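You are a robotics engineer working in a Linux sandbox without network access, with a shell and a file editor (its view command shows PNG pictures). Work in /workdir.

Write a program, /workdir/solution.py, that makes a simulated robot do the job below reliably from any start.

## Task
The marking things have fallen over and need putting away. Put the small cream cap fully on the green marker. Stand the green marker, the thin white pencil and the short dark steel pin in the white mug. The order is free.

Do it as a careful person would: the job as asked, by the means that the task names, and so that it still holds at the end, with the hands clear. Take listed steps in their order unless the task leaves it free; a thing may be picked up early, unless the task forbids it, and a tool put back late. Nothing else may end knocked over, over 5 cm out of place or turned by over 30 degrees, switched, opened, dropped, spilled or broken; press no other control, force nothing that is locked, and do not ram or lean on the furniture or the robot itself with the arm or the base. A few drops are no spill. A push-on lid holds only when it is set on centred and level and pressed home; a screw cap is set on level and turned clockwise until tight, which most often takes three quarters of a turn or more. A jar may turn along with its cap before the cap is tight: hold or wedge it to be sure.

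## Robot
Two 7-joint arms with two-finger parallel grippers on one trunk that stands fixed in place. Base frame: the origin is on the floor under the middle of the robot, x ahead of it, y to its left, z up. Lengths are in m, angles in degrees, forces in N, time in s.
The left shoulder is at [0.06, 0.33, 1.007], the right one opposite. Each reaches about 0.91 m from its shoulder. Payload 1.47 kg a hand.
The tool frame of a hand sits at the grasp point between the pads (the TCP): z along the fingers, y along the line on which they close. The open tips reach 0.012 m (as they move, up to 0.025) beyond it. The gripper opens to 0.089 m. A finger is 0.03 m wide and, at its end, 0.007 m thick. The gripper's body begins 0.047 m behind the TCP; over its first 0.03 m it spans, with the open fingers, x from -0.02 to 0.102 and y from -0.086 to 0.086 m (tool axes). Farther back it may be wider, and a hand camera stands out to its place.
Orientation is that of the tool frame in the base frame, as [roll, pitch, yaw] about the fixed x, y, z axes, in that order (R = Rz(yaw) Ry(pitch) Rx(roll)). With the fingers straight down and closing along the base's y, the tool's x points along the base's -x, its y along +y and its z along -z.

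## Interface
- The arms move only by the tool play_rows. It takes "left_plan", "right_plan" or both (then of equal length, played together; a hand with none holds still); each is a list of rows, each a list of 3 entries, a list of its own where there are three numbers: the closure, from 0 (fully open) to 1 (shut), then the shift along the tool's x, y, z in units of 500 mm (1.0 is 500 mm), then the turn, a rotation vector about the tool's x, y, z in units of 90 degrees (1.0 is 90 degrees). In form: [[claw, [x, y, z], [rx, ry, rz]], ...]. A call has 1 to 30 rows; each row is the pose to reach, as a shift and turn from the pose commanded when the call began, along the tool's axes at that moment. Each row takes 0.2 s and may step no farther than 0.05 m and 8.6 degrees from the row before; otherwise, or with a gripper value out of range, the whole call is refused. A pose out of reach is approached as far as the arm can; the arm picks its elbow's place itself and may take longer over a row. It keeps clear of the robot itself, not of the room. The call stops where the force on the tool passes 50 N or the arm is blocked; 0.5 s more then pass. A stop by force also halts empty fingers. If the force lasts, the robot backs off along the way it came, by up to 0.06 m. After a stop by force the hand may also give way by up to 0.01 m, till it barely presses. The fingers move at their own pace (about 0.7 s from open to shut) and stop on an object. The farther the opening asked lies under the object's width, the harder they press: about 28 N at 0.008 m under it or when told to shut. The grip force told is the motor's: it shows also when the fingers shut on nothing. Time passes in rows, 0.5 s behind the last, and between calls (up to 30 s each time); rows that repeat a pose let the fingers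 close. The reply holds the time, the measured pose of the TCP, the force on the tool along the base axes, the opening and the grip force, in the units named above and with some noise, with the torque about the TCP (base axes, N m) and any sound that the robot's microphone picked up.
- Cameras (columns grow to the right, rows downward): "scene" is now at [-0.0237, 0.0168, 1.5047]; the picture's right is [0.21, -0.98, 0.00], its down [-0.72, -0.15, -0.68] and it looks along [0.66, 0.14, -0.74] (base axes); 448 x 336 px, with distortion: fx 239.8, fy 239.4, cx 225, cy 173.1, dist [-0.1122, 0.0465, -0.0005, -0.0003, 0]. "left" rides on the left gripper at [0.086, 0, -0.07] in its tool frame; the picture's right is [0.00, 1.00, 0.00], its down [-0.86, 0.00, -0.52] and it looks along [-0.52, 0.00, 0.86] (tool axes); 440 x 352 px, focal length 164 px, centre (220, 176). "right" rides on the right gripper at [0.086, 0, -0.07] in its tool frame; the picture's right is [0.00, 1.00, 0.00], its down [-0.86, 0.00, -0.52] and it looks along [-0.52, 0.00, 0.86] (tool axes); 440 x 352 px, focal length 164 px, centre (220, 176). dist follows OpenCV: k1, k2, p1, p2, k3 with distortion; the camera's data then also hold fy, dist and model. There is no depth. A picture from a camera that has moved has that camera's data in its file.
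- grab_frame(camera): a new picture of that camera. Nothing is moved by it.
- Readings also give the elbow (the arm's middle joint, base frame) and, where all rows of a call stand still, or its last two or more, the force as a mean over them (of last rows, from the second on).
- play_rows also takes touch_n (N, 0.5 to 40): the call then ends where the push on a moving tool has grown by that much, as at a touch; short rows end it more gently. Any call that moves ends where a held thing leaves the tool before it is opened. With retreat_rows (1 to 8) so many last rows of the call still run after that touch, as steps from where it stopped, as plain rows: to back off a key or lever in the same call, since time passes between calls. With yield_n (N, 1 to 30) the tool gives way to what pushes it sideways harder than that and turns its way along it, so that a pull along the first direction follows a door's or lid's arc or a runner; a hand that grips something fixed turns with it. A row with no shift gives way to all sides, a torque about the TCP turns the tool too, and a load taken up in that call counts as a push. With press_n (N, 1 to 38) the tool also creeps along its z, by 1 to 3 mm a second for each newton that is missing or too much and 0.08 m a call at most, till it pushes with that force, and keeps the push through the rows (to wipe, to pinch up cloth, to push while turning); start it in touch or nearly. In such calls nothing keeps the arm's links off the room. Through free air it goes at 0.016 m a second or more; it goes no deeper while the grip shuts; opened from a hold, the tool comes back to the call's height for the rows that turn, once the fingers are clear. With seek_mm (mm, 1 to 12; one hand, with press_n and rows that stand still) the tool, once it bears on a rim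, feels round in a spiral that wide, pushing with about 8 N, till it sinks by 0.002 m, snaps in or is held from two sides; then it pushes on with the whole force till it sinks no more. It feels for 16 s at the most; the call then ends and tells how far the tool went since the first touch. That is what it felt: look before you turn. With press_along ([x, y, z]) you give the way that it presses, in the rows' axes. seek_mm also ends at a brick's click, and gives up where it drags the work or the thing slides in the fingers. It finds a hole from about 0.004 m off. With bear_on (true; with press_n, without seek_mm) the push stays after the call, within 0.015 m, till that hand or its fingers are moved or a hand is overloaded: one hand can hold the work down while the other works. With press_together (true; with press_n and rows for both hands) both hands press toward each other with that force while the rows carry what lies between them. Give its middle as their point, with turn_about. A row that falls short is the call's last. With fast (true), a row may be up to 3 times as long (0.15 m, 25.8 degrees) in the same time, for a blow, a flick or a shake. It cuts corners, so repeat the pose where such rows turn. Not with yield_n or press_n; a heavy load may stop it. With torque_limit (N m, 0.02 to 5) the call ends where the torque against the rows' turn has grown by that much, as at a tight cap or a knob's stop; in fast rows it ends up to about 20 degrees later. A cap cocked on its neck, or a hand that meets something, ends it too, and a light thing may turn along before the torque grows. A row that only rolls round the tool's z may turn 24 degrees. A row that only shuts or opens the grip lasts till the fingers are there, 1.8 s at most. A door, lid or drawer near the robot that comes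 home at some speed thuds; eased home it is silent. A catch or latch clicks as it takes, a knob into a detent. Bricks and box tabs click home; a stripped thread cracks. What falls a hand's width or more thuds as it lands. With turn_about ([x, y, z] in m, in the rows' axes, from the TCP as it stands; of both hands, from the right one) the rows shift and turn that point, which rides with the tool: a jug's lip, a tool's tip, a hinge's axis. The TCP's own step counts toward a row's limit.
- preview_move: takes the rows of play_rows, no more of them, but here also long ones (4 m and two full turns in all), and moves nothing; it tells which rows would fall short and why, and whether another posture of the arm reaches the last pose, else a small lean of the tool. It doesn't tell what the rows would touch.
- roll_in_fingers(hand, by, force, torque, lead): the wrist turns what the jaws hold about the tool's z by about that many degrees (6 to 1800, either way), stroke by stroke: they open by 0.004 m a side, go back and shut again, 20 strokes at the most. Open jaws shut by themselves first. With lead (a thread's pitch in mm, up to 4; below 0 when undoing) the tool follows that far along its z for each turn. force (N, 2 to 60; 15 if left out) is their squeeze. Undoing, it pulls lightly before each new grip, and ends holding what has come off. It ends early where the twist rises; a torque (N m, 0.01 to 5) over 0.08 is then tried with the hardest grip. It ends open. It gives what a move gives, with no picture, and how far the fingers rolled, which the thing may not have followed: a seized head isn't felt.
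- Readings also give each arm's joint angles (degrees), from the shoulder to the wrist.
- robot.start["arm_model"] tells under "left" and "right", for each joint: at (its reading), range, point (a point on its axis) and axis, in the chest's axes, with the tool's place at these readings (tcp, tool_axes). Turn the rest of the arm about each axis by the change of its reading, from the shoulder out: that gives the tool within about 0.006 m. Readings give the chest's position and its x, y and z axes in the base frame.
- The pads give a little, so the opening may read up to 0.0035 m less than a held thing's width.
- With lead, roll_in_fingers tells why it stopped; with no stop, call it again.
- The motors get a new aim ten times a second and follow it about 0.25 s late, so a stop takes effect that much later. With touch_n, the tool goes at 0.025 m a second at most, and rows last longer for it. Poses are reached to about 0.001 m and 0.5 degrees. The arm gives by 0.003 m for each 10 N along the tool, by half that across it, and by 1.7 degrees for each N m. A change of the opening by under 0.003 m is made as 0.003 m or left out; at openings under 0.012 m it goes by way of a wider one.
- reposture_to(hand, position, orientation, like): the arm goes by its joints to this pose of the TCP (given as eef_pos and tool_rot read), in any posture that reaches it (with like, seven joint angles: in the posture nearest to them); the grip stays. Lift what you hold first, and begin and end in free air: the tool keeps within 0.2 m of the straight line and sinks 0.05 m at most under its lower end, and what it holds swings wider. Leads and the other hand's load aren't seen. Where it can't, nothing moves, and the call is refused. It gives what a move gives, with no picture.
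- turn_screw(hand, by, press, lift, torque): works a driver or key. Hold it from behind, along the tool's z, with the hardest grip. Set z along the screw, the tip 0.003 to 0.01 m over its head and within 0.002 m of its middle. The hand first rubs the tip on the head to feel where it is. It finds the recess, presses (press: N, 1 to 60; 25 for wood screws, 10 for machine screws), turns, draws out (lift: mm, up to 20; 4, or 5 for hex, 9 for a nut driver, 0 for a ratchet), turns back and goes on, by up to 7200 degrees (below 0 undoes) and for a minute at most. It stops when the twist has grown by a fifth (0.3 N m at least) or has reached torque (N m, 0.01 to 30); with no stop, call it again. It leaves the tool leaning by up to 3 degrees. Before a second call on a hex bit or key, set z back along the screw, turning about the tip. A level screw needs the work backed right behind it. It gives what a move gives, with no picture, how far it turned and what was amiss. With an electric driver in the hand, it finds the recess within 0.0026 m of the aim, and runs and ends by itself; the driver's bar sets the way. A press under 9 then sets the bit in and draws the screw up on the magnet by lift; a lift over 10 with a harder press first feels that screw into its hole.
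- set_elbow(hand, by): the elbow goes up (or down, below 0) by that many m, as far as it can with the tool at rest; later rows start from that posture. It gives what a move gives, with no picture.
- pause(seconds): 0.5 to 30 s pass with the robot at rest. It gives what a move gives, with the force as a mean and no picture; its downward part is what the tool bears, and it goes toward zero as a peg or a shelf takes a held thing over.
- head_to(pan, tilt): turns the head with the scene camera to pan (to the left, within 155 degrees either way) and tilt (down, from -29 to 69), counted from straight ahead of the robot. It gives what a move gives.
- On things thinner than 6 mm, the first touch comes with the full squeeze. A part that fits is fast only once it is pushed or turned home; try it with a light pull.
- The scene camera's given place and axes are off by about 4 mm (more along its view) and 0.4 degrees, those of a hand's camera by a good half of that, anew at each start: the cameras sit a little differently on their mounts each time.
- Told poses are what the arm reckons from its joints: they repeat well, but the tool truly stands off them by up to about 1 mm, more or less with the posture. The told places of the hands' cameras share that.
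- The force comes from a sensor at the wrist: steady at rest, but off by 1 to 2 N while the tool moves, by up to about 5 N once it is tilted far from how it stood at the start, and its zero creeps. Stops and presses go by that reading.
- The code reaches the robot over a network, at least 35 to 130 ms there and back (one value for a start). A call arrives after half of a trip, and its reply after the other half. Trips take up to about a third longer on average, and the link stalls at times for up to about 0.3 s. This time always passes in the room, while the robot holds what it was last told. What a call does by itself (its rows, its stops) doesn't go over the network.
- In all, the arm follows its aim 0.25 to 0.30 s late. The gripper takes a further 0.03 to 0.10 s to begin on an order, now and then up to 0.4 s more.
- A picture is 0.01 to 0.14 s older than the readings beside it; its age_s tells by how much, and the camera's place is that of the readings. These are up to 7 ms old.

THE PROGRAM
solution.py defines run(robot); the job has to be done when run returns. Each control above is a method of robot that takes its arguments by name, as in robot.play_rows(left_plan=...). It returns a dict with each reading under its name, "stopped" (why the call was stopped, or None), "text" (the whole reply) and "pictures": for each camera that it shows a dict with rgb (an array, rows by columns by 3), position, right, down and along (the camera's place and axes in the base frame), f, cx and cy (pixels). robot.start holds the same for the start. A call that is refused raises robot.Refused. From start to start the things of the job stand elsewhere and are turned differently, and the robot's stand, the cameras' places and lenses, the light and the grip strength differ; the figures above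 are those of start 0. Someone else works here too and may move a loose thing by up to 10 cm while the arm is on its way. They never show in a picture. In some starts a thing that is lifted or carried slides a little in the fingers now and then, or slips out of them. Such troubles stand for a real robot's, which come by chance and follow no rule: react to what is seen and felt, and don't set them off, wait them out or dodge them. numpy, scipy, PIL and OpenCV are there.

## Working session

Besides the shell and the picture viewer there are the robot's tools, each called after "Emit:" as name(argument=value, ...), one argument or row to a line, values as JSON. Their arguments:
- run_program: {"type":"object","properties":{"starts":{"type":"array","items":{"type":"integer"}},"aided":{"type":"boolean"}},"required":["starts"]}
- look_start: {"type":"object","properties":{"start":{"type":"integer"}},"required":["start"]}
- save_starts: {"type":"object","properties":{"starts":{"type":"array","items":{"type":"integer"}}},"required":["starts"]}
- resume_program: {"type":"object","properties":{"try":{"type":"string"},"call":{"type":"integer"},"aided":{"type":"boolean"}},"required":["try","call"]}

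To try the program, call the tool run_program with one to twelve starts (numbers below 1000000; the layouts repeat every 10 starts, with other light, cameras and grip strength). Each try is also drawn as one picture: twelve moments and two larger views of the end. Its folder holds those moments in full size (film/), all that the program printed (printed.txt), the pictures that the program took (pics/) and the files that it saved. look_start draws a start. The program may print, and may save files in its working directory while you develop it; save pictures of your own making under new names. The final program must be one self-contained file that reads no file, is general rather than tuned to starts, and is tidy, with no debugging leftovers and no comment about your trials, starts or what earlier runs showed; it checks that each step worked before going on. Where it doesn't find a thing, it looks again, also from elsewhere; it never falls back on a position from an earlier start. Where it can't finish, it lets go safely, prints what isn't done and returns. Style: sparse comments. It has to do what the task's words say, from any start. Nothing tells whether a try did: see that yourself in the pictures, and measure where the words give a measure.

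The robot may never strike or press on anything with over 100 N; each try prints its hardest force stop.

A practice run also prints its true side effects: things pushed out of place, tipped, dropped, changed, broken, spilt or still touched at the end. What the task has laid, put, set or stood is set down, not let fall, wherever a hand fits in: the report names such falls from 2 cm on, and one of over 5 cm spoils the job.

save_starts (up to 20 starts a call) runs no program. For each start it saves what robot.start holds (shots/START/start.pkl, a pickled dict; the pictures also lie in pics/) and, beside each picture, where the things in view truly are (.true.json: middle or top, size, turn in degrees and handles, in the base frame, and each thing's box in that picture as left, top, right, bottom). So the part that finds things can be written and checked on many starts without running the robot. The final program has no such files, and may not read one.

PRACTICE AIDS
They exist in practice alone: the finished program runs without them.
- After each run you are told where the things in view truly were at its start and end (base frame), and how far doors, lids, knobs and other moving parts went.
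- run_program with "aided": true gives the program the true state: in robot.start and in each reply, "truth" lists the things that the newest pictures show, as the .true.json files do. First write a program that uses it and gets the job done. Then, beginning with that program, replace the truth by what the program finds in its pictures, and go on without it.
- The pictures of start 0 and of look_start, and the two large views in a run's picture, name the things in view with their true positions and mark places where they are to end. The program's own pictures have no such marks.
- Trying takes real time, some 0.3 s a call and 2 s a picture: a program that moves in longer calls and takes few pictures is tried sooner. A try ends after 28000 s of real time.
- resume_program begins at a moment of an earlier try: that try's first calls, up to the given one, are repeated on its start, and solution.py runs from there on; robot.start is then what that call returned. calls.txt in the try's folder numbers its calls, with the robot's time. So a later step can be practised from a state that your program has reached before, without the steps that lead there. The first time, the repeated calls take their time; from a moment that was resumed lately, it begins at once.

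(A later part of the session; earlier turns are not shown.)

```bash
cd /workdir; sed -n 296,392p src/d_job.py
```

```text
            cost = self.hand_cost(arm, pose, rod.kind) + 3 * abs(s - HOLDS[rod.kind][0])
            if rod.kind in IN_MUG and self.mug is not None:
                cost += 3 * max(0, np.linalg.norm(flat(self.mug - arm.shoulder)) - 0.7)
            yield cost + abs(arm.twist(pose)) / 1000, arm, pose

    def any_grasps(self, rod):
        free = [arm for arm in self.arms if arm.load is None]
        for share, sense, arm in product(np.linspace(0, 1, 11), (1, -1), free):
            pose = self.grasp_from_above(rod, share * LENGTH[rod.kind], sense * rod.up)
            yield self.hand_cost(arm, pose, rod.kind) + 0.4 * abs(share - 0.5), arm, pose

    def choose_grasp(self, kind):
        """Arm, pose and the thing to take, and whether that only serves to lay it or a neighbour out better."""
        rod = self.lying[kind]
        options = [(*cheapest(self.grasps(rod)), kind, False)]
        if options[0][0] > 1:
            for near in self.lying.values():
                if not near.upright and near.distance(rod.points()).min() < 0.03:
                    cost, arm, pose = cheapest(self.any_grasps(near))
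                    options.append((cost + (0.3 if near is rod else 0.5), arm, pose, near.kind, True))
        return cheapest(options)[1:]

    def pick(self, kind):
        for _ in range(4):
            arm, pose, taken, _ = self.choose_grasp(kind)
            self.clear_for(arm)
            self.inspect(arm, self.lying[taken], heading(pose.R[:, 0]))
            arm, pose, now, interim = self.choose_grasp(kind)
            if now == taken:
                self.clear_for(arm)
                self.grasp(arm, taken, pose)
                if not interim:
                    return arm
                self.put_down(arm)
        raise Setback(f"found no good grasp of the {kind}")

    def clear_for(self, arm):
        if self.other(arm).load is None:
            self.make_way(self.other(arm))

    def lower(self, arm, goal, doubt, deeper, up=Z):
        """Goes down till it touches, slowly from `doubt` above the goal; tells how far above that it was."""
        touched = arm.play(arm.line(arm.pose, goal.moved(doubt * up), 0.005), touch_n=4)
        touched = touched or arm.slide(-(doubt + deeper) * up, 0.001, touch_n=2.5)
        return arm.pose.p[2] - goal.p[2] if touched else None

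    def feel_table(self, height):
        rise = (height - self.table) * Z
        self.table, self.table_felt = height, True
        self.mug = None if self.mug is None else self.mug + rise
        for rod in self.lying.values():
            rod.foot = rod.foot + rise

    def grasp(self, arm, kind, pose):
        rod = self.lying[kind]
        arm.grip(JAWS[kind])
        hover = pose.moved((0.04 if rod.upright else 0.03) * Z)
        self.go(arm, hover)
        arm.settle(hover)
        self.confirm(arm, rod)
        if rod.upright:
            if arm.play(arm.line(arm.pose, pose, 0.005), touch_n=3):
                raise Setback("the fingers met something on their way to the cap")
        else:
            doubt = 0.003 if self.table_felt else 0.007
            above = self.lower(arm, pose, doubt, doubt + 0.003)
            if above is not None and above > doubt:
                raise Setback(f"the fingers met something on their way to the {kind}")
            if above is not None:
                self.feel_table(arm.pose.p[2] - TIP)
            arm.slide((self.table + TIP + 0.0009 - arm.pose.p[2]) * Z)
            self.confirm(arm, rod)
        arm.grip(0)
        if not arm.holds(kind):
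            arm.grip(JAWS[kind])
            raise Setback(f"the {kind} was not where the fingers closed")
        arm.load = rod.in_tool(arm.pose)
        arm.load.foot[1] = 0
        arm.load.up = unit(arm.load.up * [1, 0, 1])
        del self.lying[kind]
        arm.slide(0.03 * Z, 0.008)
        self.check_loads()

    def free_spots(self, count):
        spots = grid(self.table, 0.025).reshape(-1, 3)
        costs = (np.linalg.norm(flat(spots) - self.home, axis=1) + np.maximum(0.09 - self.margin(spots), 0) * 5
                 + np.maximum(0.05 - np.minimum(self.clearance(spots), self.leeway(spots)), 0) * 5)
        return spots[np.argsort(costs)[:count]]

    def put_down(self, arm):
        """Sets the held thing on a free place from which it is easy to take again."""
        load = arm.load

        def placing(spot, yaw):
            R, standing = aim(yaw), load.up[2] < -0.6
            up = Z if standing else unit(flat(R @ load.up))
            R = swing(R @ load.up, up) @ R
```

```bash
cd /workdir; cat src/c_vision.py
```

```text
class Picture:
    """A hand camera's picture, read in log colours at points of the room."""

    def __init__(self, data, pose, opening, shift=np.zeros(3)):
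        self.pose, self.eye, self.axes = pose, pose.to_base(CAMERA + shift), CAMERA_AXES @ pose.R.T
        self.f, self.centre = data["f"], np.array([data["cx"], data["cy"]]) - 0.5
        self.whole = np.log(np.asarray(data["rgb"], np.float32) + 10)
        hand = np.zeros(self.whole.shape[:2], np.uint8)
        hand[int(0.81 * len(hand)):] = 1
        for box in hand_boxes(opening)[3:]:
            corners = self.pixels(pose.to_base(np.array(list(product(*np.reshape(box, (3, 2)))))))
            cv2.fillConvexPoly(hand, cv2.convexHull(corners.round().astype(np.int32)), 1)
        self.clear = np.where(hand[..., None], np.nan, self.whole).astype(np.float32)

    def pixels(self, points):
        local = (points - self.eye) @ self.axes.T
        return self.centre + self.f * local[..., :2] / np.maximum(local[..., 2:], 1e-4)

    def read(self, points, image=None):
        """Colours at the points; NaN where they are out of the picture or behind the hand."""
        image = self.clear if image is None else image
        uv = self.pixels(points).reshape(-1, 2).clip(-9, 9999).astype(np.float32)
        grid = np.pad(uv, ((0, 1024 - len(uv) % 1024), (0, 0))).reshape(-1, 1024, 2)
        found = cv2.remap(image, grid, None, cv2.INTER_LINEAR, borderValue=(np.nan,) * 4)
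        return found.reshape(-1, 3)[:len(uv)].reshape(points.shape)

    def shows(self, points):
        return np.isnan(self.read(points)).mean() < 0.4


def best_of(fits):
    return max(fits, key=lambda fit: fit[0])


def climb(score, start, steps, rounds=5, reach=2):
    """Maximises `score`, which takes many rows of parameters, on ever finer grids."""
    best, steps = np.asarray(start, float), np.asarray(steps, float)
    grid = np.array(list(product(range(-reach, reach + 1), repeat=len(best))))
    for _ in range(rounds):
        tried = best + grid * steps
        scores = score(tried)
        best, steps = tried[np.argmax(scores)], steps / 2
    return best, scores.max()


def camera_shift(picture, opening):
    """How far the camera sits off its told place, from the outline of the open fingertips."""
    w, (x, z), t = opening / 2, (0.015, 0.012), np.linspace(0.15, 0.85, 8)[:, None]
    edges = [([x, w, z], [-x, w, z], [0, -1, 0]), ([x, w, z], [x, w + 0.0074, z], [0, 0, 1]),
             ([x, w + 0.0074, z], [x, w + 0.0074, z - 0.015], [0, 1, 0])]
    points, outward = (np.vstack([v, v * [1, -1, 1]]) for v in np.hstack(
        [[a + t * np.subtract(b, a), np.tile(n, (len(t), 1))] for a, b, n in edges]))
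    light = np.exp(picture.whole / 2)

    def score(shifts):
        near = points - shifts[:, None]
        inner, outer = (picture.read(picture.pose.to_base(near + k * outward), light).mean(-1)
                        for k in (-0.0008, 0.0008))
        return (outer - inner).mean(1)

    return climb(score, np.zeros(3), [0.0015] * 3, reach=5)[0]


# Colours are compared as (darker, bluer, greener) than what lies beside a thing.
TINTS = np.array([[-1 / 3, -1 / 3, -1 / 3], [-1.5, -1.5, 3], [-5, 5, 0]], np.float32)
DARK, WHITE, BLUE, GREEN = (0.42, 0.05, 0), (-0.1, 0.62, 0.3), (0.35, 1.4, 0.75), (0.5, 0.06, 0.72)
SHADED_CREAM, LIT_CREAM = (0.26, -0.38, -0.17), (-0.17, 0.1, 0.08)
# What shows of each thing when it lies: (from, to, radius, colour), measured from its foot.
PARTS = {"pin": [(0, 0.095, 0.005, DARK)],
         "pencil": [(0.015, 0.135, 0.0037, WHITE), (0.005, 0.015, 0.002, DARK), (0.135, 0.146, 0.003, BLUE)],
         "marker": [(0.012, 0.108, 0.0065, GREEN), (0.133, 0.138, 0.0014, DARK)],
         "capped marker": [(0.012, 0.108, 0.0065, GREEN), (0.111, 0.162, 0.0048, LIT_CREAM)],
         "cap": [(0.002, 0.053, 0.0048, LIT_CREAM)]}
# The same against the grey inside of the mug; None for a part that may show in any colour.
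IN_MUG = {"pin": [(0.012, 0.092, 0.005, (0.39, -0.3, -0.2))],
          "pencil": [(0.03, 0.13, 0.0037, None), (0.137, 0.144, 0.003, BLUE)],
          "capped marker": [(0.03, 0.106, 0.0065, (0.25, -0.35, 0.45)), (0.113, 0.158, 0.007, None)]}
SEARCH = np.array([[0.26, 0.86], [-0.42, 0.46]])  # what the hands can look over


def known_mean(values, axis):
    known = ~np.isnan(values)
    count = known.sum(axis)
    return np.where(count > 0, np.where(known, values, 0).sum(axis) / np.maximum(count, 1), np.nan)


def cross_section(picture, centres, ways, radius, image=None):
    """The colour of a round bar through these points, and the colours to its two sides."""
    sight = centres - picture.eye
    across = np.cross(ways, sight)
    across /= np.linalg.norm(across, axis=-1, keepdims=True) + 1e-9
    beside = radius + 0.001 + np.linalg.norm(sight, axis=-1, keepdims=True) / picture.f
    inner = sum(picture.read(centres + k * radius * across, image) for k in (-0.65, 0, 0.65)) / 3
    return inner, [picture.read(centres + k * beside * across, image) for k in (-1, 1)]


def likeness(contrast, colour):
    tint, size = contrast @ TINTS.T, np.linalg.norm(colour)
    along = tint @ np.float32(colour / size)
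    off = np.sqrt(np.maximum((tint * tint).sum(-1) - along * along, 0))
    return np.tanh(np.maximum(along - 0.7 * off, 0) / (0.6 * size))


def evidence(pictures, centres, ways, radius, colour, one_sided=0.2):
    """0 to 1 for each point: how much a bar of that colour shows there. NaN where no picture sees it."""
    found = []
    for picture in pictures:
        inner, sides = cross_section(picture, centres, ways, radius)
        a, b = (likeness(inner - side, colour) for side in sides)
        found.append(np.minimum(a, b) + one_sided * np.abs(a - b))
    return known_mean(np.array(found), 0)


def standing_out(picture, centres, ways, radius, image=None):
    """0 to 1 for each point: how much a bar of any colour shows there."""
    inner, sides = cross_section(picture, centres, ways, radius, image)
    a, b = ((inner - side) @ TINTS.T * [1, 0.7, 0.7] for side in sides)
    return np.tanh(np.sqrt(np.maximum((a * b).sum(-1), 0)) / 0.22)


def average(found, unseen=0.35):
    return np.where(np.isnan(found), unseen, found).mean(-1)


def agreed(scores):
    """The mean over the views that see a place; of several views, one alone counts half."""
    return np.nansum(scores, 0) / np.maximum((~np.isnan(scores)).sum(0), min(len(scores), 2))


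def grid(height, step, window=SEARCH):
    x, y = np.meshgrid(*(np.arange(a, b, step) for a, b in window), indexing="ij")
    return np.dstack([x, y, np.full_like(x, height)])


def around(point, reach):
    return np.add.outer(point[:2], [-reach, reach])


def peaks(scores, count, apart):
    tops = np.argwhere((scores == ndimage.maximum_filter(scores, apart)) & (scores > 0.1))
    return [tuple(k) for k in tops[np.argsort(-scores[tuple(tops.T)])[:count]]]


def table_height(pictures, low, high):
    """The height at which two views agree best."""
    details = [p.clear - cv2.GaussianBlur(p.whole, (0, 0), 5) for p in pictures]

    def agreement(height):
        a, b = (p.read(grid(height, 0.004), image).mean(-1).clip(-0.2, 0.2) for p, image in zip(pictures, details))
        both = ~np.isnan(a + b)
        return np.corrcoef(a[both], b[both])[0, 1] if both.sum() > 2000 else -1

    heights = np.arange(low, high, 0.004)
    best = heights[np.argmax([agreement(h) for h in heights])]
    return climb(lambda rows: np.array([agreement(h) for h, in rows]), [best], [0.002], 3)[0][0]


def lying_score(pictures, kind, feet, ups):
    feet, ups = feet[:, None], ups[:, None]
    total = weight = 0
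    for a, b, radius, colour in PARTS[kind]:
        s = np.linspace(a, b, 2 + int((b - a) / 0.002))[:, None]
        share = np.sqrt(b - a)
        total, weight = total + share * average(evidence(pictures, feet + s * ups, ups, radius, colour)), weight + share
    a, b, radius, colour = PARTS[kind][0]
    beyond = [average(evidence(pictures, feet + s[:, None] * ups, ups, radius, colour), 0)
              for s in (a - np.linspace(0.005, 0.014, 4), b + np.linspace(0.013, 0.022, 4))]
    return total / weight - 0.5 * np.maximum(*beyond)


def fit_lying(pictures, rod, slack=0.004):
    """The best match near `rod`, and its score."""
    half = LENGTH[rod.kind] / 2
    middle, side = rod.middle, np.cross(Z, rod.up)

    def place(rows):
        ups = rod.up * np.cos(rows[:, 2:]) + side * np.sin(rows[:, 2:])
        return middle + rows[:, :1] * rod.up + rows[:, 1:2] * side - half * ups, ups

    def score(rows):
        return lying_score(pictures, rod.kind, *place(rows))

    rows = np.array(list(product(np.arange(-slack, slack + 0.001, 0.004), (-0.002, 0, 0.002), (-0.05, 0, 0.05))))
    best, top = climb(score, rows[np.argmax(score(rows))], [0.002, 0.0012, 0.025], 4)
    return top, Rod(rod.kind, *(v[0] for v in place(best[None])))


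def find_lying(pictures, kind, table, allowed, window=SEARCH):
    a, b, radius, colour = PARTS[kind][0]
    step = 0.002
    points = grid(table + RADIUS[kind], step, window)
    inside, yaws, maps = allowed(points), np.arange(0, 180, 7.5), []
    n = int(min(b - a, 0.07) / step / 2)
    for k, yaw in enumerate(yaws):
        if k % 3 == 0:
            found = np.zeros(inside.shape, np.float32)
            found[inside] = np.nan_to_num(evidence(pictures, points[inside], toward(yaw + 7.5), radius, colour))
        offsets = np.dstack(np.meshgrid(*[np.arange(-n, n + 1.0)] * 2, indexing="ij"))
        line = np.maximum(1 - segment_distance(offsets, -n * toward(yaw)[:2], n * toward(yaw)[:2]), 0)
        maps.append(cv2.filter2D(found, -1, line / line.sum(), borderType=cv2.BORDER_CONSTANT))
    fits = [(0, None)]
    for k in peaks(np.max(maps, 0), 4, 15):
        way = toward(yaws[np.argmax(maps, 0)[k]])
        starts = [Rod(kind, points[k] - (a + b) / 2 * up, up) for up in (way, -way)[:len(PARTS[kind])]]
        _, rod = best_of(fit_lying(pictures, start, 0.032) for start in starts)
        if allowed(rod.points()).mean() > 0.5:
            # Each view is rated by itself, as they may differ by more than the thing is wide.
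            fits.append((agreed([fit_lying([p], rod)[0] if p.shows(rod.points()) else np.nan for p in pictures]), rod))
    return best_of(fits)


def search(score, height, allowed, window):
    """The best place on a level for something round."""
    points = grid(height, 0.003, window)
    inside = allowed(points)
    scores = np.zeros(inside.shape)
    scores[inside] = score(points[inside])
    fits = [climb(score, points[k], [0.0015, 0.0015, 0], 4) for k in peaks(scores, 3, 9)]
    return max(fits, key=lambda fit: fit[1], default=(None, 0))


def find_standing_cap(pictures, table, allowed, window=SEARCH):
    def score(feet):
        found = []
        for picture in pictures:
            sight = feet - picture.eye
            steep = np.abs(sight[:, 2:]) / (np.linalg.norm(sight[:, :2], axis=1, keepdims=True) + 1e-6)
            bulge = 0.006 * steep
            side, ends = (evidence([picture], feet[:, None] + h[..., None] * Z, Z, 0.0068, SHADED_CREAM) for h in
                          (np.linspace(0.002, 0.052, 11) - 0.8 * bulge,
                           (bulge + 0.004) * [-1, -1.5, 1, 1.5] + [0, 0, 0.055, 0.055]))
            seen = average(side) - 0.6 * np.maximum(average(ends[:, :2], 0), average(ends[:, 2:], 0))
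            found.append(np.where((steep[:, 0] < 3.2) & (np.isnan(side).mean(1) < 0.4), seen, np.nan))
        return agreed(found)

    foot, top = search(score, table, allowed, window)
    return top, Rod("cap", foot, Z)


def mouth_sign(picture, cap):
    """Above 0 if the cap's foot end shows the dark mouth, below 0 for the lesser spot of its closed end, else 0."""
    across = np.cross(cap.up, Z)
    middles = cap.at(np.linspace(-0.003, 0.004, 8))[:, None] + np.linspace(-0.002, 0.002, 5)[:, None] * across
    end = picture.read(middles[:, :, None] + 0.0038 * np.array([Z, -Z, across, -across, 0 * Z])).mean((2, 3))
    back = picture.read(cap.at(np.linspace(0.01, 0.04, 8)) + 0.007 * Z).mean()
    darkness = np.nan_to_num(back - end).max()
    return darkness - 0.75 if darkness > 0.42 else 0


def rim_line(picture, centres):
    """Up to 1 for points all round each mug's rim: how clearly a dark line runs along it there."""
    ring = np.array([toward(a) for a in range(0, 360, 10)])
    points, ways = centres[:, None] + 0.079 * Z + 0.0425 * ring, np.cross(Z, ring)
    sight = points - picture.eye
    step = 1.6 * np.linalg.norm(sight, axis=-1, keepdims=True) / picture.f
    across = np.cross(ways, sight)
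    across *= step / np.linalg.norm(across, axis=-1, keepdims=True)

    def light(shift):
        return picture.read(points + shift).mean(-1)

    line, found = light(0), 0
    for side in (across, -across):
        rise, drift = light(side) - line, light((side + step * ways) / 2) - light((side - step * ways) / 2)
        found += rise / np.sqrt(rise ** 2 + 4 * drift ** 2 + 0.05 ** 2) / 2
    return found


def mug_score(picture, centres):
    """By its dark rim, and its near wall, which is warmer in colour than its inside. NaN where it is out of view."""
    rim, near = centres[:, None] + 0.079 * Z, flat(picture.eye - centres)
    near /= np.linalg.norm(near, axis=1, keepdims=True)
    near = np.stack([near @ turn(Z, a) for a in range(-50, 51, 25)], 1)
    warm = (picture.read(rim + 0.028 * near) - picture.read(rim + 0.041 * near - 0.03 * Z)) @ TINTS[1]
    line = rim_line(picture, centres)
    seen = average(line, 0.2) * (0.5 + 0.5 * average(np.clip(warm / 0.3, 0, 1), 0.5))
    return np.where(np.isnan(line).mean(1) < 0.3, seen, np.nan)


def find_mug(pictures, table, allowed, window=SEARCH):
    """Each view is fitted by itself, as they may differ by more than the rim is wide."""
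    points = grid(table, 0.003, window)
    inside = allowed(points)
    maps = np.full((len(pictures), *inside.shape), np.nan)
    maps[:, inside] = [mug_score(picture, points[inside]) for picture in pictures]
    maps = np.where(np.isnan(maps), np.nan, ndimage.maximum_filter(np.nan_to_num(maps), (1, 3, 3)))
    k = np.unravel_index(np.argmax(agreed(maps)), inside.shape)
    places, scores = zip(*(climb(lambda rows: np.nan_to_num(mug_score(picture, rows)), points[k], [0.002, 0.002, 0])
                           for picture in pictures))
    return agreed(np.where(np.isnan(maps[:, k[0], k[1]]), np.nan, scores)), np.average(places, 0, np.square(scores) + 1e-6)


def wood_margins(pictures, table, rods=()):
    """A function that tells how far inside the bare table top points are (below 0: outside)."""
    step = 0.005
    points = grid(table, step)
    wood = np.zeros(points.shape[:2], bool)
    for picture in pictures:
        tints = picture.read(points) @ TINTS.T
        off = tints - np.median(tints[tints[..., 0] < np.nanpercentile(tints[..., 0], 25)], axis=0)
        wood |= (off[..., 0] < 0.5) & (np.abs(off[..., 1]) < 0.22)
    for rod in rods:
        wood |= rod.distance(points) < 0.012
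    wood = ndimage.binary_opening(ndimage.median_filter(wood, 3), iterations=2)
    margins = step * (ndimage.distance_transform_edt(wood) - ndimage.distance_transform_edt(~wood))
    return lambda at: ndimage.map_coordinates(margins, np.moveaxis(at[..., :2] - SEARCH[:, 0], -1, 0) / step,
                                              order=1, cval=-1)


def fit_held(rod, pose, score, slide, slack, pivot=40):
    """The held rod as it best fits `score`; between flat pads it can only slide and swivel."""
    side = np.cross(pose.R[:, 1], rod.up)
    pad = (pose.to_base(0.018 * Z) - rod.foot) @ rod.up

    def place(rows):
        ups = rod.up * np.cos(rows[:, 2:]) + side * np.sin(rows[:, 2:])
        return rod.at(pad) + rows[:, 1:2] * side + (rows[:, :1] - pad) * ups, ups

    def rated(rows):
        feet, ups = place(rows)
        return score(feet[:, None], ups[:, None]) - np.abs(rows) @ [2, 4, 0.5]

    rows = np.array(list(product(np.arange(-slide, slide + 1e-4, 0.003), np.arange(-slack, slack + 1e-4, 0.002),
                                 np.radians(np.arange(-pivot, pivot + 1, 1.5)))))
    best, top = climb(rated, rows[np.argmax(rated(rows))], [slide / 8, 0.001, 0.015], 4)
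    return top, Rod(rod.kind, *(v[0] for v in place(best[None])))


def fit_newcomer(picture, before, rod, pose, length, slide, slack):
    """A held rod whose lowest `length` has come into view since the earlier picture."""
    radius, change = 0.0068 if rod.kind == "cap" else RADIUS[rod.kind], picture.clear - before.clear
    s = np.linspace(0.011 if rod.kind == "pencil" else 0.001, length, 24)[:, None]

    def score(feet, ups):
        body, beyond = (standing_out(picture, feet + along * ups, ups, radius, change)
                        for along in (s, -np.c_[[0.004, 0.006, 0.009]]))
        return average(body) - 0.25 * average(beyond, 0)

    return fit_held(rod, pose, score, slide, slack)


def fit_held_marker(picture, marker, pose):
    """The marker's front, as the hand with the cap sees it."""
    def score(feet, ups):
        inner, sides = cross_section(picture, feet + np.linspace(0.086, 0.106, 6)[:, None] * ups, ups, 0.0065, picture.whole)
        green = np.tanh(np.minimum(*((inner - side) @ TINTS[2] for side in sides)) / 0.5)
        inner, sides = cross_section(picture, feet + np.c_[[0.135, 0.138]] * ups, ups, 0.001, picture.whole)
        dark = np.tanh(np.minimum(*((inner - side) @ TINTS[0] for side in sides)) / 0.8)
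        return (average(green, 0) + average(dark, 0)) / 2

    return fit_held(marker, pose, score, 0.012, 0.004, 30)


def leanings(kind):
    """Feet and directions for all the ways that the thing can lean in the mug, from the mug's base."""
    reach = MUG_INNER - RADIUS[kind]
    feet = [r * reach * toward(a) for r, step in ((0, 360), (0.35, 45), (0.7, 15), (1, 15)) for a in range(0, 360, step)]
    feet, rests = np.moveaxis(list(product(feet, [reach * toward(a) for a in range(0, 360, 6)])), 1, 0)
    height = np.minimum(np.sqrt(LENGTH[kind] ** 2 - ((rests - feet) ** 2).sum(1)), MUG_HEIGHT - MUG_FLOOR)
    ups = rests - feet + height[:, None] * Z
    return (feet + MUG_FLOOR * Z)[:, None], (ups / np.linalg.norm(ups, axis=1, keepdims=True))[:, None]


def find_in_mug(pictures, mug, kind, expected=None):
    feet, ups = leanings(kind)
    parts, weights = [], []
    for a, b, radius, colour in IN_MUG[kind]:
        points, found, worth = feet + np.linspace(a, b, 3 + int((b - a) / 0.006))[:, None] * ups, [], []
        for picture in pictures:
            sight = picture.eye - mug - points
            rise = np.maximum(MUG_HEIGHT - points[..., 2:], 0) / sight[..., 2:]
            hidden = (rise[..., 0] > 0) & (np.linalg.norm(flat(points + rise * sight), axis=-1) > 0.036)
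            seen = (standing_out(picture, mug + points, ups, radius) if colour is None else
                    evidence([picture], mug + points, ups, radius, colour, 0.35))
            found.append(np.where(hidden, np.nan, seen ** 2))
            # Seen end on, any shadow would pass for a rod.
            worth.append(np.linalg.norm(np.cross(sight, ups), axis=-1) / np.linalg.norm(sight, axis=-1))
        found, worth = np.hstack(found), np.hstack(worth)
        parts.append(np.nansum(found * worth, 1) / (0.8 * (~np.isnan(found) * worth).sum(1) + 0.12 * found.shape[1]))
        weights.append(1 if colour else 0.5)
    scores = np.exp(np.average(np.log(np.add(parts, 0.02)), 0, weights))
    off = 0 if expected is None else expected.distance(feet + np.c_[[0, LENGTH[kind]]] * ups).sum(1)
    best = np.argmax(scores - 2 * off)
    return scores.max(), Rod(kind, feet[best, 0], ups[best, 0])
```

```bash
cd /workdir; cat src/a_geometry.py src/b_arm.py src/z_main.py
```

```text
"""Caps the green marker and stands it, the pencil and the steel pin in the mug."""
from collections import Counter, defaultdict
from contextlib import suppress
from dataclasses import dataclass
from functools import lru_cache, partial
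from itertools import product

import cv2
import numpy as np
from scipy import ndimage
from scipy.spatial.transform import Rotation

X, Y, Z = np.eye(3)

OPEN = 0.089
TIP = 0.0248  # how far the nearly shut fingertips reach beyond the TCP
REACH = 0.72  # from the shoulder, for a grasp from above
CAMERA = np.array([0.086, 0, -0.07])
CAMERA_AXES = np.array([[0, 1, 0], [-0.8558, 0, -0.5173], [-0.5173, 0, 0.8558]])
LENGTH = {"pin": 0.095, "pencil": 0.146, "marker": 0.141, "capped marker": 0.164, "cap": 0.055}
RADIUS = {"pin": 0.005, "pencil": 0.0037, "marker": 0.0065, "capped marker": 0.007, "cap": 0.007}
JAWS = {kind: 2 * radius + (0.02 if kind == "cap" else 0.014) for kind, radius in RADIUS.items()}
SEAT = 0.032  # how far the cap goes over the marker's tip
LEAN = {"pin": 15, "pencil": 7, "capped marker": 7}  # steep enough not to slide in the mug
RELEASE = {"pin": JAWS["pin"], "pencil": 0.045, "capped marker": 0.045}
# Where things are gripped, from their foot. The rib near the cap's end must stay clear of the pads: it hangs on them.
HOLDS = {"pin": [0.091], "pencil": [0.12, 0.11], "capped marker": [0.121, 0.114], "marker": [0.068, 0.06], "cap": [0.04]}
MUG_HEIGHT, MUG_FLOOR, MUG_INNER, MUG_OUTER, MUG_HANDLE = 0.080, 0.004, 0.038, 0.043, 0.076
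GAP = 0.017  # between tip and cap while they are lined up
RISE = (MUG_HEIGHT + 0.03) * Z  # from the mug's floor to clear above its rim
# Where the hands look the table over from, as (x, y to their own side, tilt); later sets if something is missing.
VIEWS = [[(0.44, 0.19, 35), (0.44, 0.05, 35), (0.5, 0.11, 50)], [(0.38, 0.12, 15), (0.56, 0.06, 40)],
         [(0.42, 0.3, 25), (0.56, 0.26, 45)]]
EASY = np.array([14, -43, -18, 125, -4, 61, -21.0])  # a posture far from the ends of all joints
MUG_MATCH, STOOD_MATCH = 0.34, {"pin": 0.25, "pencil": 0.22, "capped marker": 0.15}
PATIENCE = 8


def unit(v):
    return np.asarray(v, float) / np.linalg.norm(v)


def turn(axis, degrees):
    return Rotation.from_rotvec(unit(axis) * np.radians(degrees)).as_matrix()


def swing(a, b):
    """The smallest rotation that takes direction a to b."""
    axis = np.cross(a, b)
    if np.linalg.norm(axis) < 1e-9:
        return np.eye(3) if a @ b > 0 else turn(np.cross(a, [0.3, 0.5, 0.8]), 180)
    return turn(axis, angle(a, b))


def angle(a, b):
    return np.degrees(np.arctan2(np.linalg.norm(np.cross(a, b)), np.dot(a, b)))


def heading(v):
    return np.degrees(np.arctan2(v[1], v[0]))


def toward(degrees):
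    return np.array([np.cos(np.radians(degrees)), np.sin(np.radians(degrees)), 0.0])


def flat(v):
    return np.asarray(v) * [1, 1, 0]


def aim(yaw, tilt=0.0):
    """Fingers down with the camera on the side `yaw`, then raised toward that side by `tilt`."""
    return turn(Z, yaw) @ turn(Y, -tilt) @ np.diag([1.0, -1.0, -1.0])


@dataclass
class Pose:
    p: np.ndarray
    R: np.ndarray

    def moved(self, shift):
        return Pose(self.p + shift, self.R)

    def to_base(self, points):
        return points @ self.R.T + self.p


@dataclass
class Rod:
    """A thin thing. Its foot is the pencil's point, the marker's butt or the cap's mouth."""
    kind: str
    foot: np.ndarray
    up: np.ndarray

    def at(self, s):
        return self.foot + np.multiply.outer(s, self.up)

    @property
    def top(self):
        return self.at(LENGTH[self.kind])

    @property
    def middle(self):
        return self.at(LENGTH[self.kind] / 2)

    @property
    def upright(self):
        return abs(self.up[2]) > 0.7

    def points(self):
        return self.at(np.linspace(0, LENGTH[self.kind], 16))

    def flipped(self):
        return Rod(self.kind, self.top, -self.up)

    def in_tool(self, pose):
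        return Rod(self.kind, pose.R.T @ (self.foot - pose.p), pose.R.T @ self.up)

    def in_base(self, pose):
        return Rod(self.kind, pose.to_base(self.foot), pose.R @ self.up)

    def distance(self, points):
        return segment_distance(points, self.foot, self.top) - RADIUS[self.kind]


def segment_distance(points, a, b):
    t = np.clip((points - a) @ (b - a) / ((b - a) @ (b - a)), 0, 1)
    return np.linalg.norm(points - a - t[..., None] * (b - a), axis=-1)


def ring_distance(points, centre, inner, outer, height):
    """Distance to a tube that stands at `centre`."""
    d = points - centre
    r = np.hypot(d[..., 0], d[..., 1])
    side, above = np.maximum(r - outer, inner - r), d[..., 2] - height
    return np.hypot(np.maximum(side, 0), np.maximum(above, 0)) + np.minimum(np.maximum(side, above), 0)


def hand_boxes(opening):
    """The hand as boxes in its tool frame: (x from, x to, y from, y to, z from, z to)."""
    w = opening / 2
    tip = TIP if opening < 0.06 else 0.015
    boxes = [(-0.022, 0.022, -0.045, 0.045, -0.075, -0.047), (-0.038, 0.038, -0.052, 0.052, -0.2, -0.075),
             (0.03, 0.103, -0.016, 0.016, -0.1, -0.052)]
    for s in (-1, 1):
        boxes += [(-0.016, 0.016, s * w, s * (w + 0.008), tip - 0.025, tip),
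                  (-0.016, 0.016, s * w, s * (w + 0.017), tip - 0.05, tip - 0.025),
                  (-0.02, 0.02, s * w / 2, s * (0.05 + 0.8 * w), -0.09, tip - 0.05)]
    return boxes


@lru_cache(maxsize=64)
def hand_points(opening):
    points = []
    for box in hand_boxes(opening):
        step = 0.01 if box[5] > 0.01 else 0.022
        spans = [np.linspace(a, b, 2 + int(abs(b - a) / step)) for a, b in zip(box[::2], box[1::2])]
        points += product(*spans)
    # The offset wrist joint may hang out to any side.
    points += [0.12 * toward(a) - 0.25 * Z for a in range(0, 360, 30)]
    return np.array(points)


class Setback(Exception):
    """A step did not work; look again and try anew."""


class NotFound(Setback):
    pass


class Arm:
    def __init__(self, robot, state, side):
        self.robot, self.state, self.side = robot, state, side
        self.sign = 1 if side == "left" else -1
        self.model = {name: np.array(value) for name, value in robot.start["arm_model"][side].items()}
        self.shoulder = state["chest position"] + self.model["point"][0]
        self.asked = self.read("opening")
        self.load = None
        self.heard = ""
        self.shifts = []
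        self.missed = []

    def read(self, name):
        return self.state[f"{self.side}_{name}"]

    @property
    def pose(self):
        R = Rotation.from_euler("xyz", self.read("tool_rot"), degrees=True).as_matrix()
        return Pose(np.array(self.read("eef_pos")), R)

    @property
    def held(self):
        return self.load.in_base(self.pose)

    def outline(self):
        points = hand_points(self.read("opening"))
        return points if self.load is None else np.vstack([points, self.load.points()])

    def picture(self, reply):
        data, opening = reply["pictures"][self.side], self.read("opening")
        if opening > 0.085 and len(self.shifts) < 3:
            self.shifts.append(camera_shift(Picture(data, self.pose, opening), opening))
        return Picture(data, self.pose, opening, np.median(self.shifts or [np.zeros(3)], axis=0))

    def look(self):
        return self.picture(self.robot.grab_frame(camera=self.side))

    def distance(self, points, pose=None):
        """From this arm as it stands, or as it would with the hand at `pose`."""
        elbow = np.array(self.read("elbow")) if pose is None else self.shoulder + [0.15, 0, 0.25]
        pose = pose or self.pose
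        wrist = pose.to_base(-0.25 * Z)
        parts = [(pose.p, pose.to_base(-0.06 * Z), 0.03), (pose.to_base(-0.08 * Z), wrist, 0.06),
                 (pose.to_base(-0.08 * Z), pose.to_base(CAMERA), 0.025), (wrist, elbow, 0.09),
                 (pose.to_base(-0.05 * Z + 0.05 * Y), pose.to_base(-0.05 * Z - 0.05 * Y), 0.03)]
        if self.load is not None:
            parts.append((pose.to_base(self.load.foot), pose.to_base(self.load.top), 0.008))
        return np.min([segment_distance(points, a, b) - r for a, b, r in parts], axis=0)

    def spare_reach(self, pose):
        z = pose.R[:, 2]
        d = pose.p - 0.247 * z - self.shoulder
        return 0.64 - np.hypot(d @ z, np.linalg.norm(np.cross(d, z)) - 0.076)

    def untwisted(self, p, z):
        """The orientation with the fingers along z and the last joint near the middle of its range."""
        R = aim(heading(p - self.shoulder), 45)
        return swing(R[:, 2], z) @ R

    def twist(self, pose):
        return heading(self.untwisted(pose.p, pose.R[:, 2]).T @ pose.R[:, 0])

    def posed(self, joints):
        """The tool's pose and the elbow's place at these joint angles."""
        model = self.model
        p, R, elbow = model["tcp"], model["tool_axes"].T, model["point"][3]
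        turns = Rotation.from_rotvec(model["axis"] * np.radians(joints - model["at"])[:, None]).as_matrix()
        for k, (T, point) in reversed(list(enumerate(zip(turns, model["point"])))):
            p, R, elbow = T @ (p - point) + point, T @ R, T @ (elbow - point) + point if k < 3 else elbow
        return Pose(p + self.state["chest position"], R), elbow + self.state["chest position"]

    def reposture(self, joints):
        pose, _ = self.posed(joints)
        orientation = Rotation.from_matrix(pose.R).as_euler("xyz", degrees=True)
        self.take(self.robot.reposture_to(hand=self.side, position=pose.p.tolist(), orientation=orientation.tolist(),
                                          like=joints.tolist()))

    def wound_up(self):
        """Whether shoulder or wrist have flipped over, toward the ends of their ranges."""
        joints = self.read("joint angles")
        return max(abs(joints[0]), abs(joints[2]), abs(joints[4])) > 100 or joints[5] < 0

    def strain(self, pose):
        """0 for an easy pose, 1 and more where the arm is unlikely to get."""
        outward = unit(flat(pose.p - self.shoulder))
        missed = sum(np.linalg.norm(m.p - pose.p) < 0.15 and np.abs(m.R - pose.R).max() < 0.3 for m in self.missed)
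        return (missed + max(0, 1 - self.spare_reach(pose) / 0.03) + max(0, abs(self.twist(pose)) - 140) / 25
                + max(0, angle(pose.R[:, 2], unit(outward - 1.5 * Z)) - 50) / 25)

    def line(self, a, b, step=0.035):
        """Poses from a to b, turning the way round that the last joint allows."""
        ta, tb = self.twist(a), self.twist(b)
        za, zb = a.R[:, 2], b.R[:, 2]
        tilt = Rotation.from_matrix(swing(za, zb)).as_rotvec()
        sweep = angle(za, zb) + abs(tb - ta + heading(a.p - self.shoulder) - heading(b.p - self.shoulder))
        n = int(np.ceil(max(np.linalg.norm(b.p - a.p) / step, sweep / 6.5, 1)))
        poses = []
        for t in np.linspace(0, 1, n + 1)[1:]:
            p = a.p + t * (b.p - a.p)
            z = Rotation.from_rotvec(t * tilt).apply(za)
            poses.append(Pose(p, self.untwisted(p, z) @ turn(Z, ta + t * (tb - ta))))
        return poses

    def play(self, poses, **options):
        """Runs through the poses; tells why the arm stopped early, or None."""
        start = self.pose
        rows, last = [], start
        for pose in poses:
            step = Rotation.from_matrix(last.R.T @ pose.R).as_rotvec()
            n = int(np.ceil(max(np.degrees(np.linalg.norm(step)) / 8, np.linalg.norm(pose.p - last.p) / 0.045, 1)))
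            rows += [Pose(last.p + (pose.p - last.p) * k / n, last.R @ Rotation.from_rotvec(step * k / n).as_matrix())
                     for k in range(1, n + 1)]
            last = pose
        turns = [Rotation.from_matrix(start.R.T @ r.R).as_rotvec(degrees=True) for r in rows[:30]]
        count = next((k for k, w in enumerate(turns) if np.linalg.norm(w) > 165), len(turns))
        stopped = self.send([(start.R.T @ (r.p - start.p), w) for r, w in zip(rows[:count], turns)], **options)
        if stopped or count == len(rows) or np.linalg.norm(self.pose.p - rows[count - 1].p) > 0.02:
            return stopped
        return self.play(rows[count:], **options)

    def travel(self, poses):
        """Plays a free move in parts and keeps the elbow up, which sinks while the hand is near level."""
        while poses:
            count = next((k for k, pose in enumerate(poses) if k >= 8 and pose.R[2, 2] > -0.5), len(poses))
            stopped = self.play(poses[:count])
            if stopped or np.linalg.norm(self.pose.p - poses[count - 1].p) > 0.02:
                return stopped
            sunk, poses = self.shoulder[2] + 0.16 - self.read("elbow")[2], poses[count:]
            if sunk > 0 and self.pose.R[2, 2] > -0.6:
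                with suppress(self.robot.Refused):
                    self.take(self.robot.set_elbow(hand=self.side, by=sunk + 0.08))

    def send(self, rows, **options):
        closure = float(np.clip(1 - self.asked / OPEN, 0, 1))
        plan = [[closure, (np.asarray(d) / 0.5).tolist(), (np.asarray(w) / 90).tolist()] for d, w in rows]
        return self.take(self.robot.play_rows(**{f"{self.side}_plan": plan}, **options))

    def take(self, reply):
        self.state.update(reply)
        self.heard = str(reply.get("heard", ""))
        return reply["stopped"]

    def slide(self, shift, step=0.02, **options):
        """A straight move from the commanded pose."""
        d = self.pose.R.T @ shift
        n = int(np.clip(np.ceil(np.linalg.norm(d) / step), 1, 30))
        return self.send([(d * k / n, np.zeros(3)) for k in range(1, n + 1)], **options)

    def settle(self, goal):
        for _ in range(2):
            pose = self.pose
            there = np.linalg.norm(goal.p - pose.p) < 0.0008 and np.abs(goal.R - pose.R).max() < 0.01
            if there or self.play([goal]):
                return

    def grip(self, opening):
        if opening == self.asked:
            return
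        self.asked = opening
        if opening > 0:
            self.load = None
        self.send([(np.zeros(3), np.zeros(3))] * 3)

    def holds(self, kind):
        return abs(self.read("opening") - 2 * RADIUS[kind]) < 0.0035




def run(robot):
    job = Job(robot)
    try:
        job.work()
    finally:
        job.finish()
```

```bash
cd /workdir; cat src/e_dev.py; cat vdev.py; cat sm.sh; cat ed.py
```

```text
import pickle, sys, traceback, time
NAMES = {"pin": "steel pin", "pencil": "mechanical pencil", "marker": "timber marker", "cap": "marker cap", "capped marker": "timber marker"}
FAULT = globals().get('FAULT', None)
class Spy:
    def __init__(s, robot):
        s._r = robot; s.start = robot.start; s.Refused = robot.Refused; s.T = {t['name']: t for t in robot.start.get('truth', [])}; s.job = None; s.low = 9; s.rel = {}; s.k = 0; s.log = open('log.txt', 'w')
    def say(s, *a):
        print(f'[{s.k}]', *a, file=s.log, flush=True)
    def __getattr__(s, name):
        def call(**kw):
            try: rep = getattr(s._r, name)(**kw); s.k += 1
            except s.Refused as e: s.say('REFUSED', name, e); raise
            if name == 'set_elbow': s.say('elbow', kw['hand'], round(kw['by'], 3), rep[kw['hand'] + '_elbow'], np.round(rep[kw['hand'] + '_joint angles']).astype(int).tolist())
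            s.low = min(s.low, *[rep.get(x + '_elbow', [0, 0, 9])[2] for x in ('left', 'right')])
            new = {t['name']: t for t in rep.get('truth', [])}
            if rep.get('heard') or (rep['stopped'] and 'as much as was asked' not in rep['stopped']): s.say('heard', rep.get('heard'), 'stop', (rep['stopped'] or '')[:110])
            held = {}
            for arm in s.job.arms:
                if arm.load is not None and arm.side + '_eef_pos' in rep:
                    held[NAMES[arm.load.kind]] = Pose(np.array(rep[arm.side + '_eef_pos']), Rotation.from_euler('xyz', rep[arm.side + '_tool_rot'], degrees=True).as_matrix()), arm
            mine = {NAMES[a.load.kind] for a in s.job.arms if a.load} | ({'marker cap'} if s.job.capped else set())
            for n, t in new.items():
                if n in held:
                    pose, arm = held[n]
                    r = pose.R.T @ (np.array(t['centre']) - pose.p); key = (n, arm.side)
                    if key not in s.rel or np.linalg.norm(r - s.rel[key]) > 0.003:
                        m = arm.load.middle if arm.load.kind != 'capped marker' else None
                        s.say('in hand', n, arm.side, np.round(r * 1000, 1), 'model', None if m is None else np.round(m * 1000, 1), 'tilt', t['tilt'], 'exp', round(angle(pose.R @ arm.load.up, Z)), 'op', rep[arm.side + '_opening']); s.rel[key] = r
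                elif n in s.T and np.linalg.norm(np.subtract(t['centre'], s.T[n]['centre'])) > 0.0025 and n not in mine:
                    s.say('MOVED', n, s.T[n]['centre'], '->', t['centre'], 'yaw', s.T[n]['yaw'], t['yaw'], 'tilt', s.T[n]['tilt'], t['tilt'], sys._getframe(3).f_code.co_name, sys._getframe(4).f_code.co_name)
            s.T.update(new)
            return rep
        return call

def instrument(spy):
    G = globals(); count = [0]
    def verr(kind, rod):
        t = spy.T.get(NAMES[kind])
        if t is None or rod is None or rod.foot is None: return ''
        mid = rod.at(LENGTH['marker'] / 2) if kind == 'capped marker' else rod.middle
        return f"err {np.round((mid - t['centre']) * 1000, 1)} tilt {t['tilt']} hd {heading(rod.up):.0f}/{(t['yaw'] + 270) % 360 - 180:.0f}"
    def wrap(name, fmt):
        f = G[name]
        def g(*a, **k):
            r = f(*a, **k)
            if sys._getframe(1).f_code.co_name not in ('find_lying', '<genexpr>', '<listcomp>') or name == 'mouth_sign': spy.say(name, sys._getframe(1).f_code.co_name, fmt(a, r))
            return r
        G[name] = g
    wrap('find_lying', lambda a, r: f'{a[1]} n={len(a[0])} {r[0]:.2f} {verr(a[1], r[1])}')
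    wrap('fit_lying', lambda a, r: f'{a[1].kind} {r[0]:.2f} {verr(a[1].kind, r[1])}')
    wrap('find_standing_cap', lambda a, r: f'n={len(a[0])} {r[0]:.2f} {verr("cap", r[1])}')
    def mugerr(m):
        t = spy.T.get('water mug')
        return '' if t is None or m is None else np.round((m - (np.array(t['centre']) - 0.016 * toward(t['yaw'])))[:2] * 1000, 1)
    wrap('find_mug', lambda a, r: f'n={len(a[0])} {r[0]:.2f} {mugerr(r[1])} table {a[1]:.4f}')
    wrap('find_in_mug', lambda a, r: f'{a[2]} n={len(a[0])} {r[0]:.2f} lean {angle(r[1].up, Z):.0f} true {spy.T.get(NAMES[a[2]], {}).get("tilt")}')
    wrap('mouth_sign', lambda a, r: f'{r:.2f} hd {heading(a[1].up):.0f}')
    wrap('fit_newcomer', lambda a, r: f'{a[2].kind} {r[0]:.2f} dfoot {np.round(a[3].R.T @ (r[1].foot - a[2].foot) * 1000, 1)} dang {angle(r[1].up, a[2].up):.1f}')
    wrap('fit_held_marker', lambda a, r: f'{r[0]:.2f} dtop {np.round(a[2].R.T @ (r[1].top - a[1].top) * 1000, 1)} dang {angle(r[1].up, a[1].up):.1f}')
    look = Arm.look
    def look2(arm):
        P = look(arm); count[0] += 1
        names = [sys._getframe(k).f_code.co_name for k in range(1, 4)]
        tag = [n for n in names if n not in ('view', '<listcomp>')][0]
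        job = spy.job
        pickle.dump(dict(rgb=np.round(np.exp(P.whole) - 10).astype(np.uint8), f=P.f, centre=P.centre, side=arm.side, truth=dict(spy.T), shift=np.median(arm.shifts, axis=0), k=spy.k, table=job.table, mug=job.mug,
                         rods={k: (r.foot, r.up) for k, r in job.lying.items()}, stood=list(job.stood), loads={a.side: (a.load.kind, a.load.foot, a.load.up) for a in job.arms if a.load},
                         state={k: v for k, v in job.state.items() if k not in ('pictures', 'truth', 'text', 'arm_model')}), open(f'p{count[0]:03d}_{tag}.pkl', 'wb'))
        return P
    Arm.look = look2
    def trace(name, fmt=lambda a, r: ''):
        f = getattr(Job, name)
        def g(*a, **k):
            if name in ('stand', 'pick', 'survey', 'cap_marker', 'put_down'): checkpoint(a[0], spy, name)
            try: r = f(*a, **k)
            except Setback as e:
                if 'get there' in str(e) and not getattr(e, 'told', 0): spy.say([x.read('joint angles') for x in a[0].arms], [x.read('eef_pos') for x in a[0].arms])
                if not getattr(e, 'told', 0): spy.say('SETBACK', name, e); e.told = 1
                raise
            spy.say('done', name, fmt(a, r)); return r
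        setattr(Job, name, g)
    trace('choose_grasp', lambda a, r: f'{a[1]} {r[0].side} {r[2]} interim {r[3]} cost {cheapest(a[0].grasps(a[0].lying[a[1]]))[0]:.2f} yaw {heading(r[1].R[:, 0]):.0f}')
    trace('lower', lambda a, r: r if r is None else round(r * 1000, 1))
    trace('press_cap', lambda a, r: a[0].capped)
    for n in ('survey', 'pick', 'grasp', 'put_down', 'cap_marker', 'stand', 'unwind'): trace(n)

def checkpoint(job, spy, name):
    pack = lambda r: r and (r.kind, r.foot.tolist(), r.up.tolist())
    d = dict(k=spy.k, table=float(job.table), felt=job.table_felt, capped=job.capped, mug=None if job.mug is None else job.mug.tolist(), home=None if job.home is None else job.home.tolist(),
             lying=[pack(r) for r in job.lying.values()], stood=[pack(r) for r in job.stood.values()], arms=[(a.asked, pack(a.load), np.array(a.shifts).tolist()) for a in job.arms], T=spy.T,
             margin=None if job.margin is None else np.round(job.margin(grid(0, 0.005)), 3).tolist())
    open(f'ck{spy.k:03d}_{name}.txt', 'w').write(repr(d))

def restored(spy, d):
    job = Job.__new__(Job); job.robot = spy; job.state = dict(spy.start); spy.k = d['k']; spy.T = {**d['T'], **spy.T}
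    job.left, job.right = job.arms = [Arm(spy, job.state, side) for side in ("left", "right")]
    rod = lambda t: t and Rod(t[0], np.array(t[1]), np.array(t[2]))
    job.table, job.table_felt, job.capped = d['table'], d['felt'], d['capped']; job.mug, job.home = np.array(d['mug']), np.array(d['home'])
    job.lying, job.stood = ({t[0]: rod(t) for t in d[n]} for n in ('lying', 'stood')); job.mistaken = defaultdict(list)
    for a, (asked, load, shifts) in zip(job.arms, d['arms']): a.asked, a.load, a.shifts = asked, rod(load), [np.array(x) for x in shifts]
    M = np.array(d['margin'])
    job.margin = lambda at: ndimage.map_coordinates(M, np.moveaxis(at[..., :2] - SEARCH[:, 0], -1, 0) / 0.005, order=1, cval=-1)
    return job

def run(robot):
    spy = Spy(robot); instrument(spy); t0 = time.process_time()
    job = restored(spy, CK) if 'CK' in globals() else Job(spy); spy.job = job
    try:
        if not (FAULT and FAULT(job, spy)): job.work(); job.finish()
    except Exception:
        spy.say('CRASH', traceback.format_exc()); print('CRASH')
    spy.say('END', {k.split()[-1]: (v['tilt'], v['foot_top_z'][0]) for k, v in spy.T.items() if 'board' not in k}, 'low', spy.low, 'cpu', round(time.process_time() - t0), 'time', job.state['time_s'])
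import pickle, glob
exec(open('/workdir/src/a_geometry.py').read()); exec(open('/workdir/src/c_vision.py').read())
from dev import save, tile
def pose_of(st, side): return Pose(np.array(st[side+'_eef_pos']), Rotation.from_euler('xyz', st[side+'_tool_rot'], degrees=True).as_matrix())
def load(f, shift=None):
    d = pickle.load(open(f,'rb')); side=d['side']
    if shift is None: shift = d['shift'] if 'shift' in d else cal(f.rsplit('/',1)[0])[side]
    if 'pic' not in d: d['pic'] = dict(rgb=d['rgb'], f=d['f'], cx=d['centre'][0]+0.5, cy=d['centre'][1]+0.5)
    d['P'] = Picture(d['pic'], pose_of(d['state'], side), d['state'][side+'_opening'], shift); d['opening']=d['state'][side+'_opening']
    d['rgb'] = np.asarray(d['pic']['rgb'])
    return d
_c={}
def cal(run):
    if run not in _c:
        _c[run]={}
        for f in sorted(glob.glob(run+'/p*_survey.pkl'))[:2]:
            d=load(f,np.zeros(3)); _c[run][d['side']]=camera_shift(d['P'],d['opening'])
    return _c[run]
NAMES = {"pin": "steel pin", "pencil": "mechanical pencil", "marker": "timber marker", "cap": "marker cap", "capped marker": "timber marker"}
def true_rod(T, kind):
    t = T[NAMES[kind]]
    up = toward(t['yaw'] + 90) if t['tilt'] > 45 else Z
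    L = LENGTH['marker' if kind == 'capped marker' else kind]
    return Rod(kind, np.array(t['centre']) - up * L / 2, up)
def true_mug(T):
    t=T['water mug']; return flat(t['centre']) - 0.016 * toward(t['yaw']) + 0.87 * Z
def rgb(log): return np.nan_to_num(np.exp(log)-10).clip(0,255).astype(np.uint8)
def one(run, n): return load(glob.glob(f'/workdir/runs/{run}/p{n:03d}_*.pkl')[0])
def crop(d, point, r=60, k=3):
    u,v = d['P'].pixels(np.asarray(point,float)).round().astype(int)
    im = np.pad(d['rgb'], ((400,400),(400,400),(0,0)))[v+400-r:v+400+r, u+400-r:u+400+r]
    return cv2.resize(im, None, fx=k, fy=k, interpolation=cv2.INTER_CUBIC)
#!/bin/bash
for r in runs/$1_start*; do echo "${r#runs/} $(grep END $r/log.txt | sed -E "s/.*END//; s/'(plate|mug)': \([^)]*\),?//g; s/[{}' ]//g; s/low/ low /; s/cpu.*//")  $(grep -c 'press_cap False' $r/log.txt)"; grep -E "SETBACK|REFUSED|force|blocked|CRASH|thud" $r/log.txt | cut -c1-120 | sed 's/^/     /' | head -8; done
def edit(p, pairs):
    s=open(p).read()
    for a,b in pairs:
        if isinstance(a,tuple):
            i=s.index(a[0]); j=s.index(a[1],i) if a[1] else len(s); s=s[:i]+b+s[j:]
        else:
            assert s.count(a)==1,(a,s.count(a)); s=s.replace(a,b)
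    open(p,'w').write(s)
```

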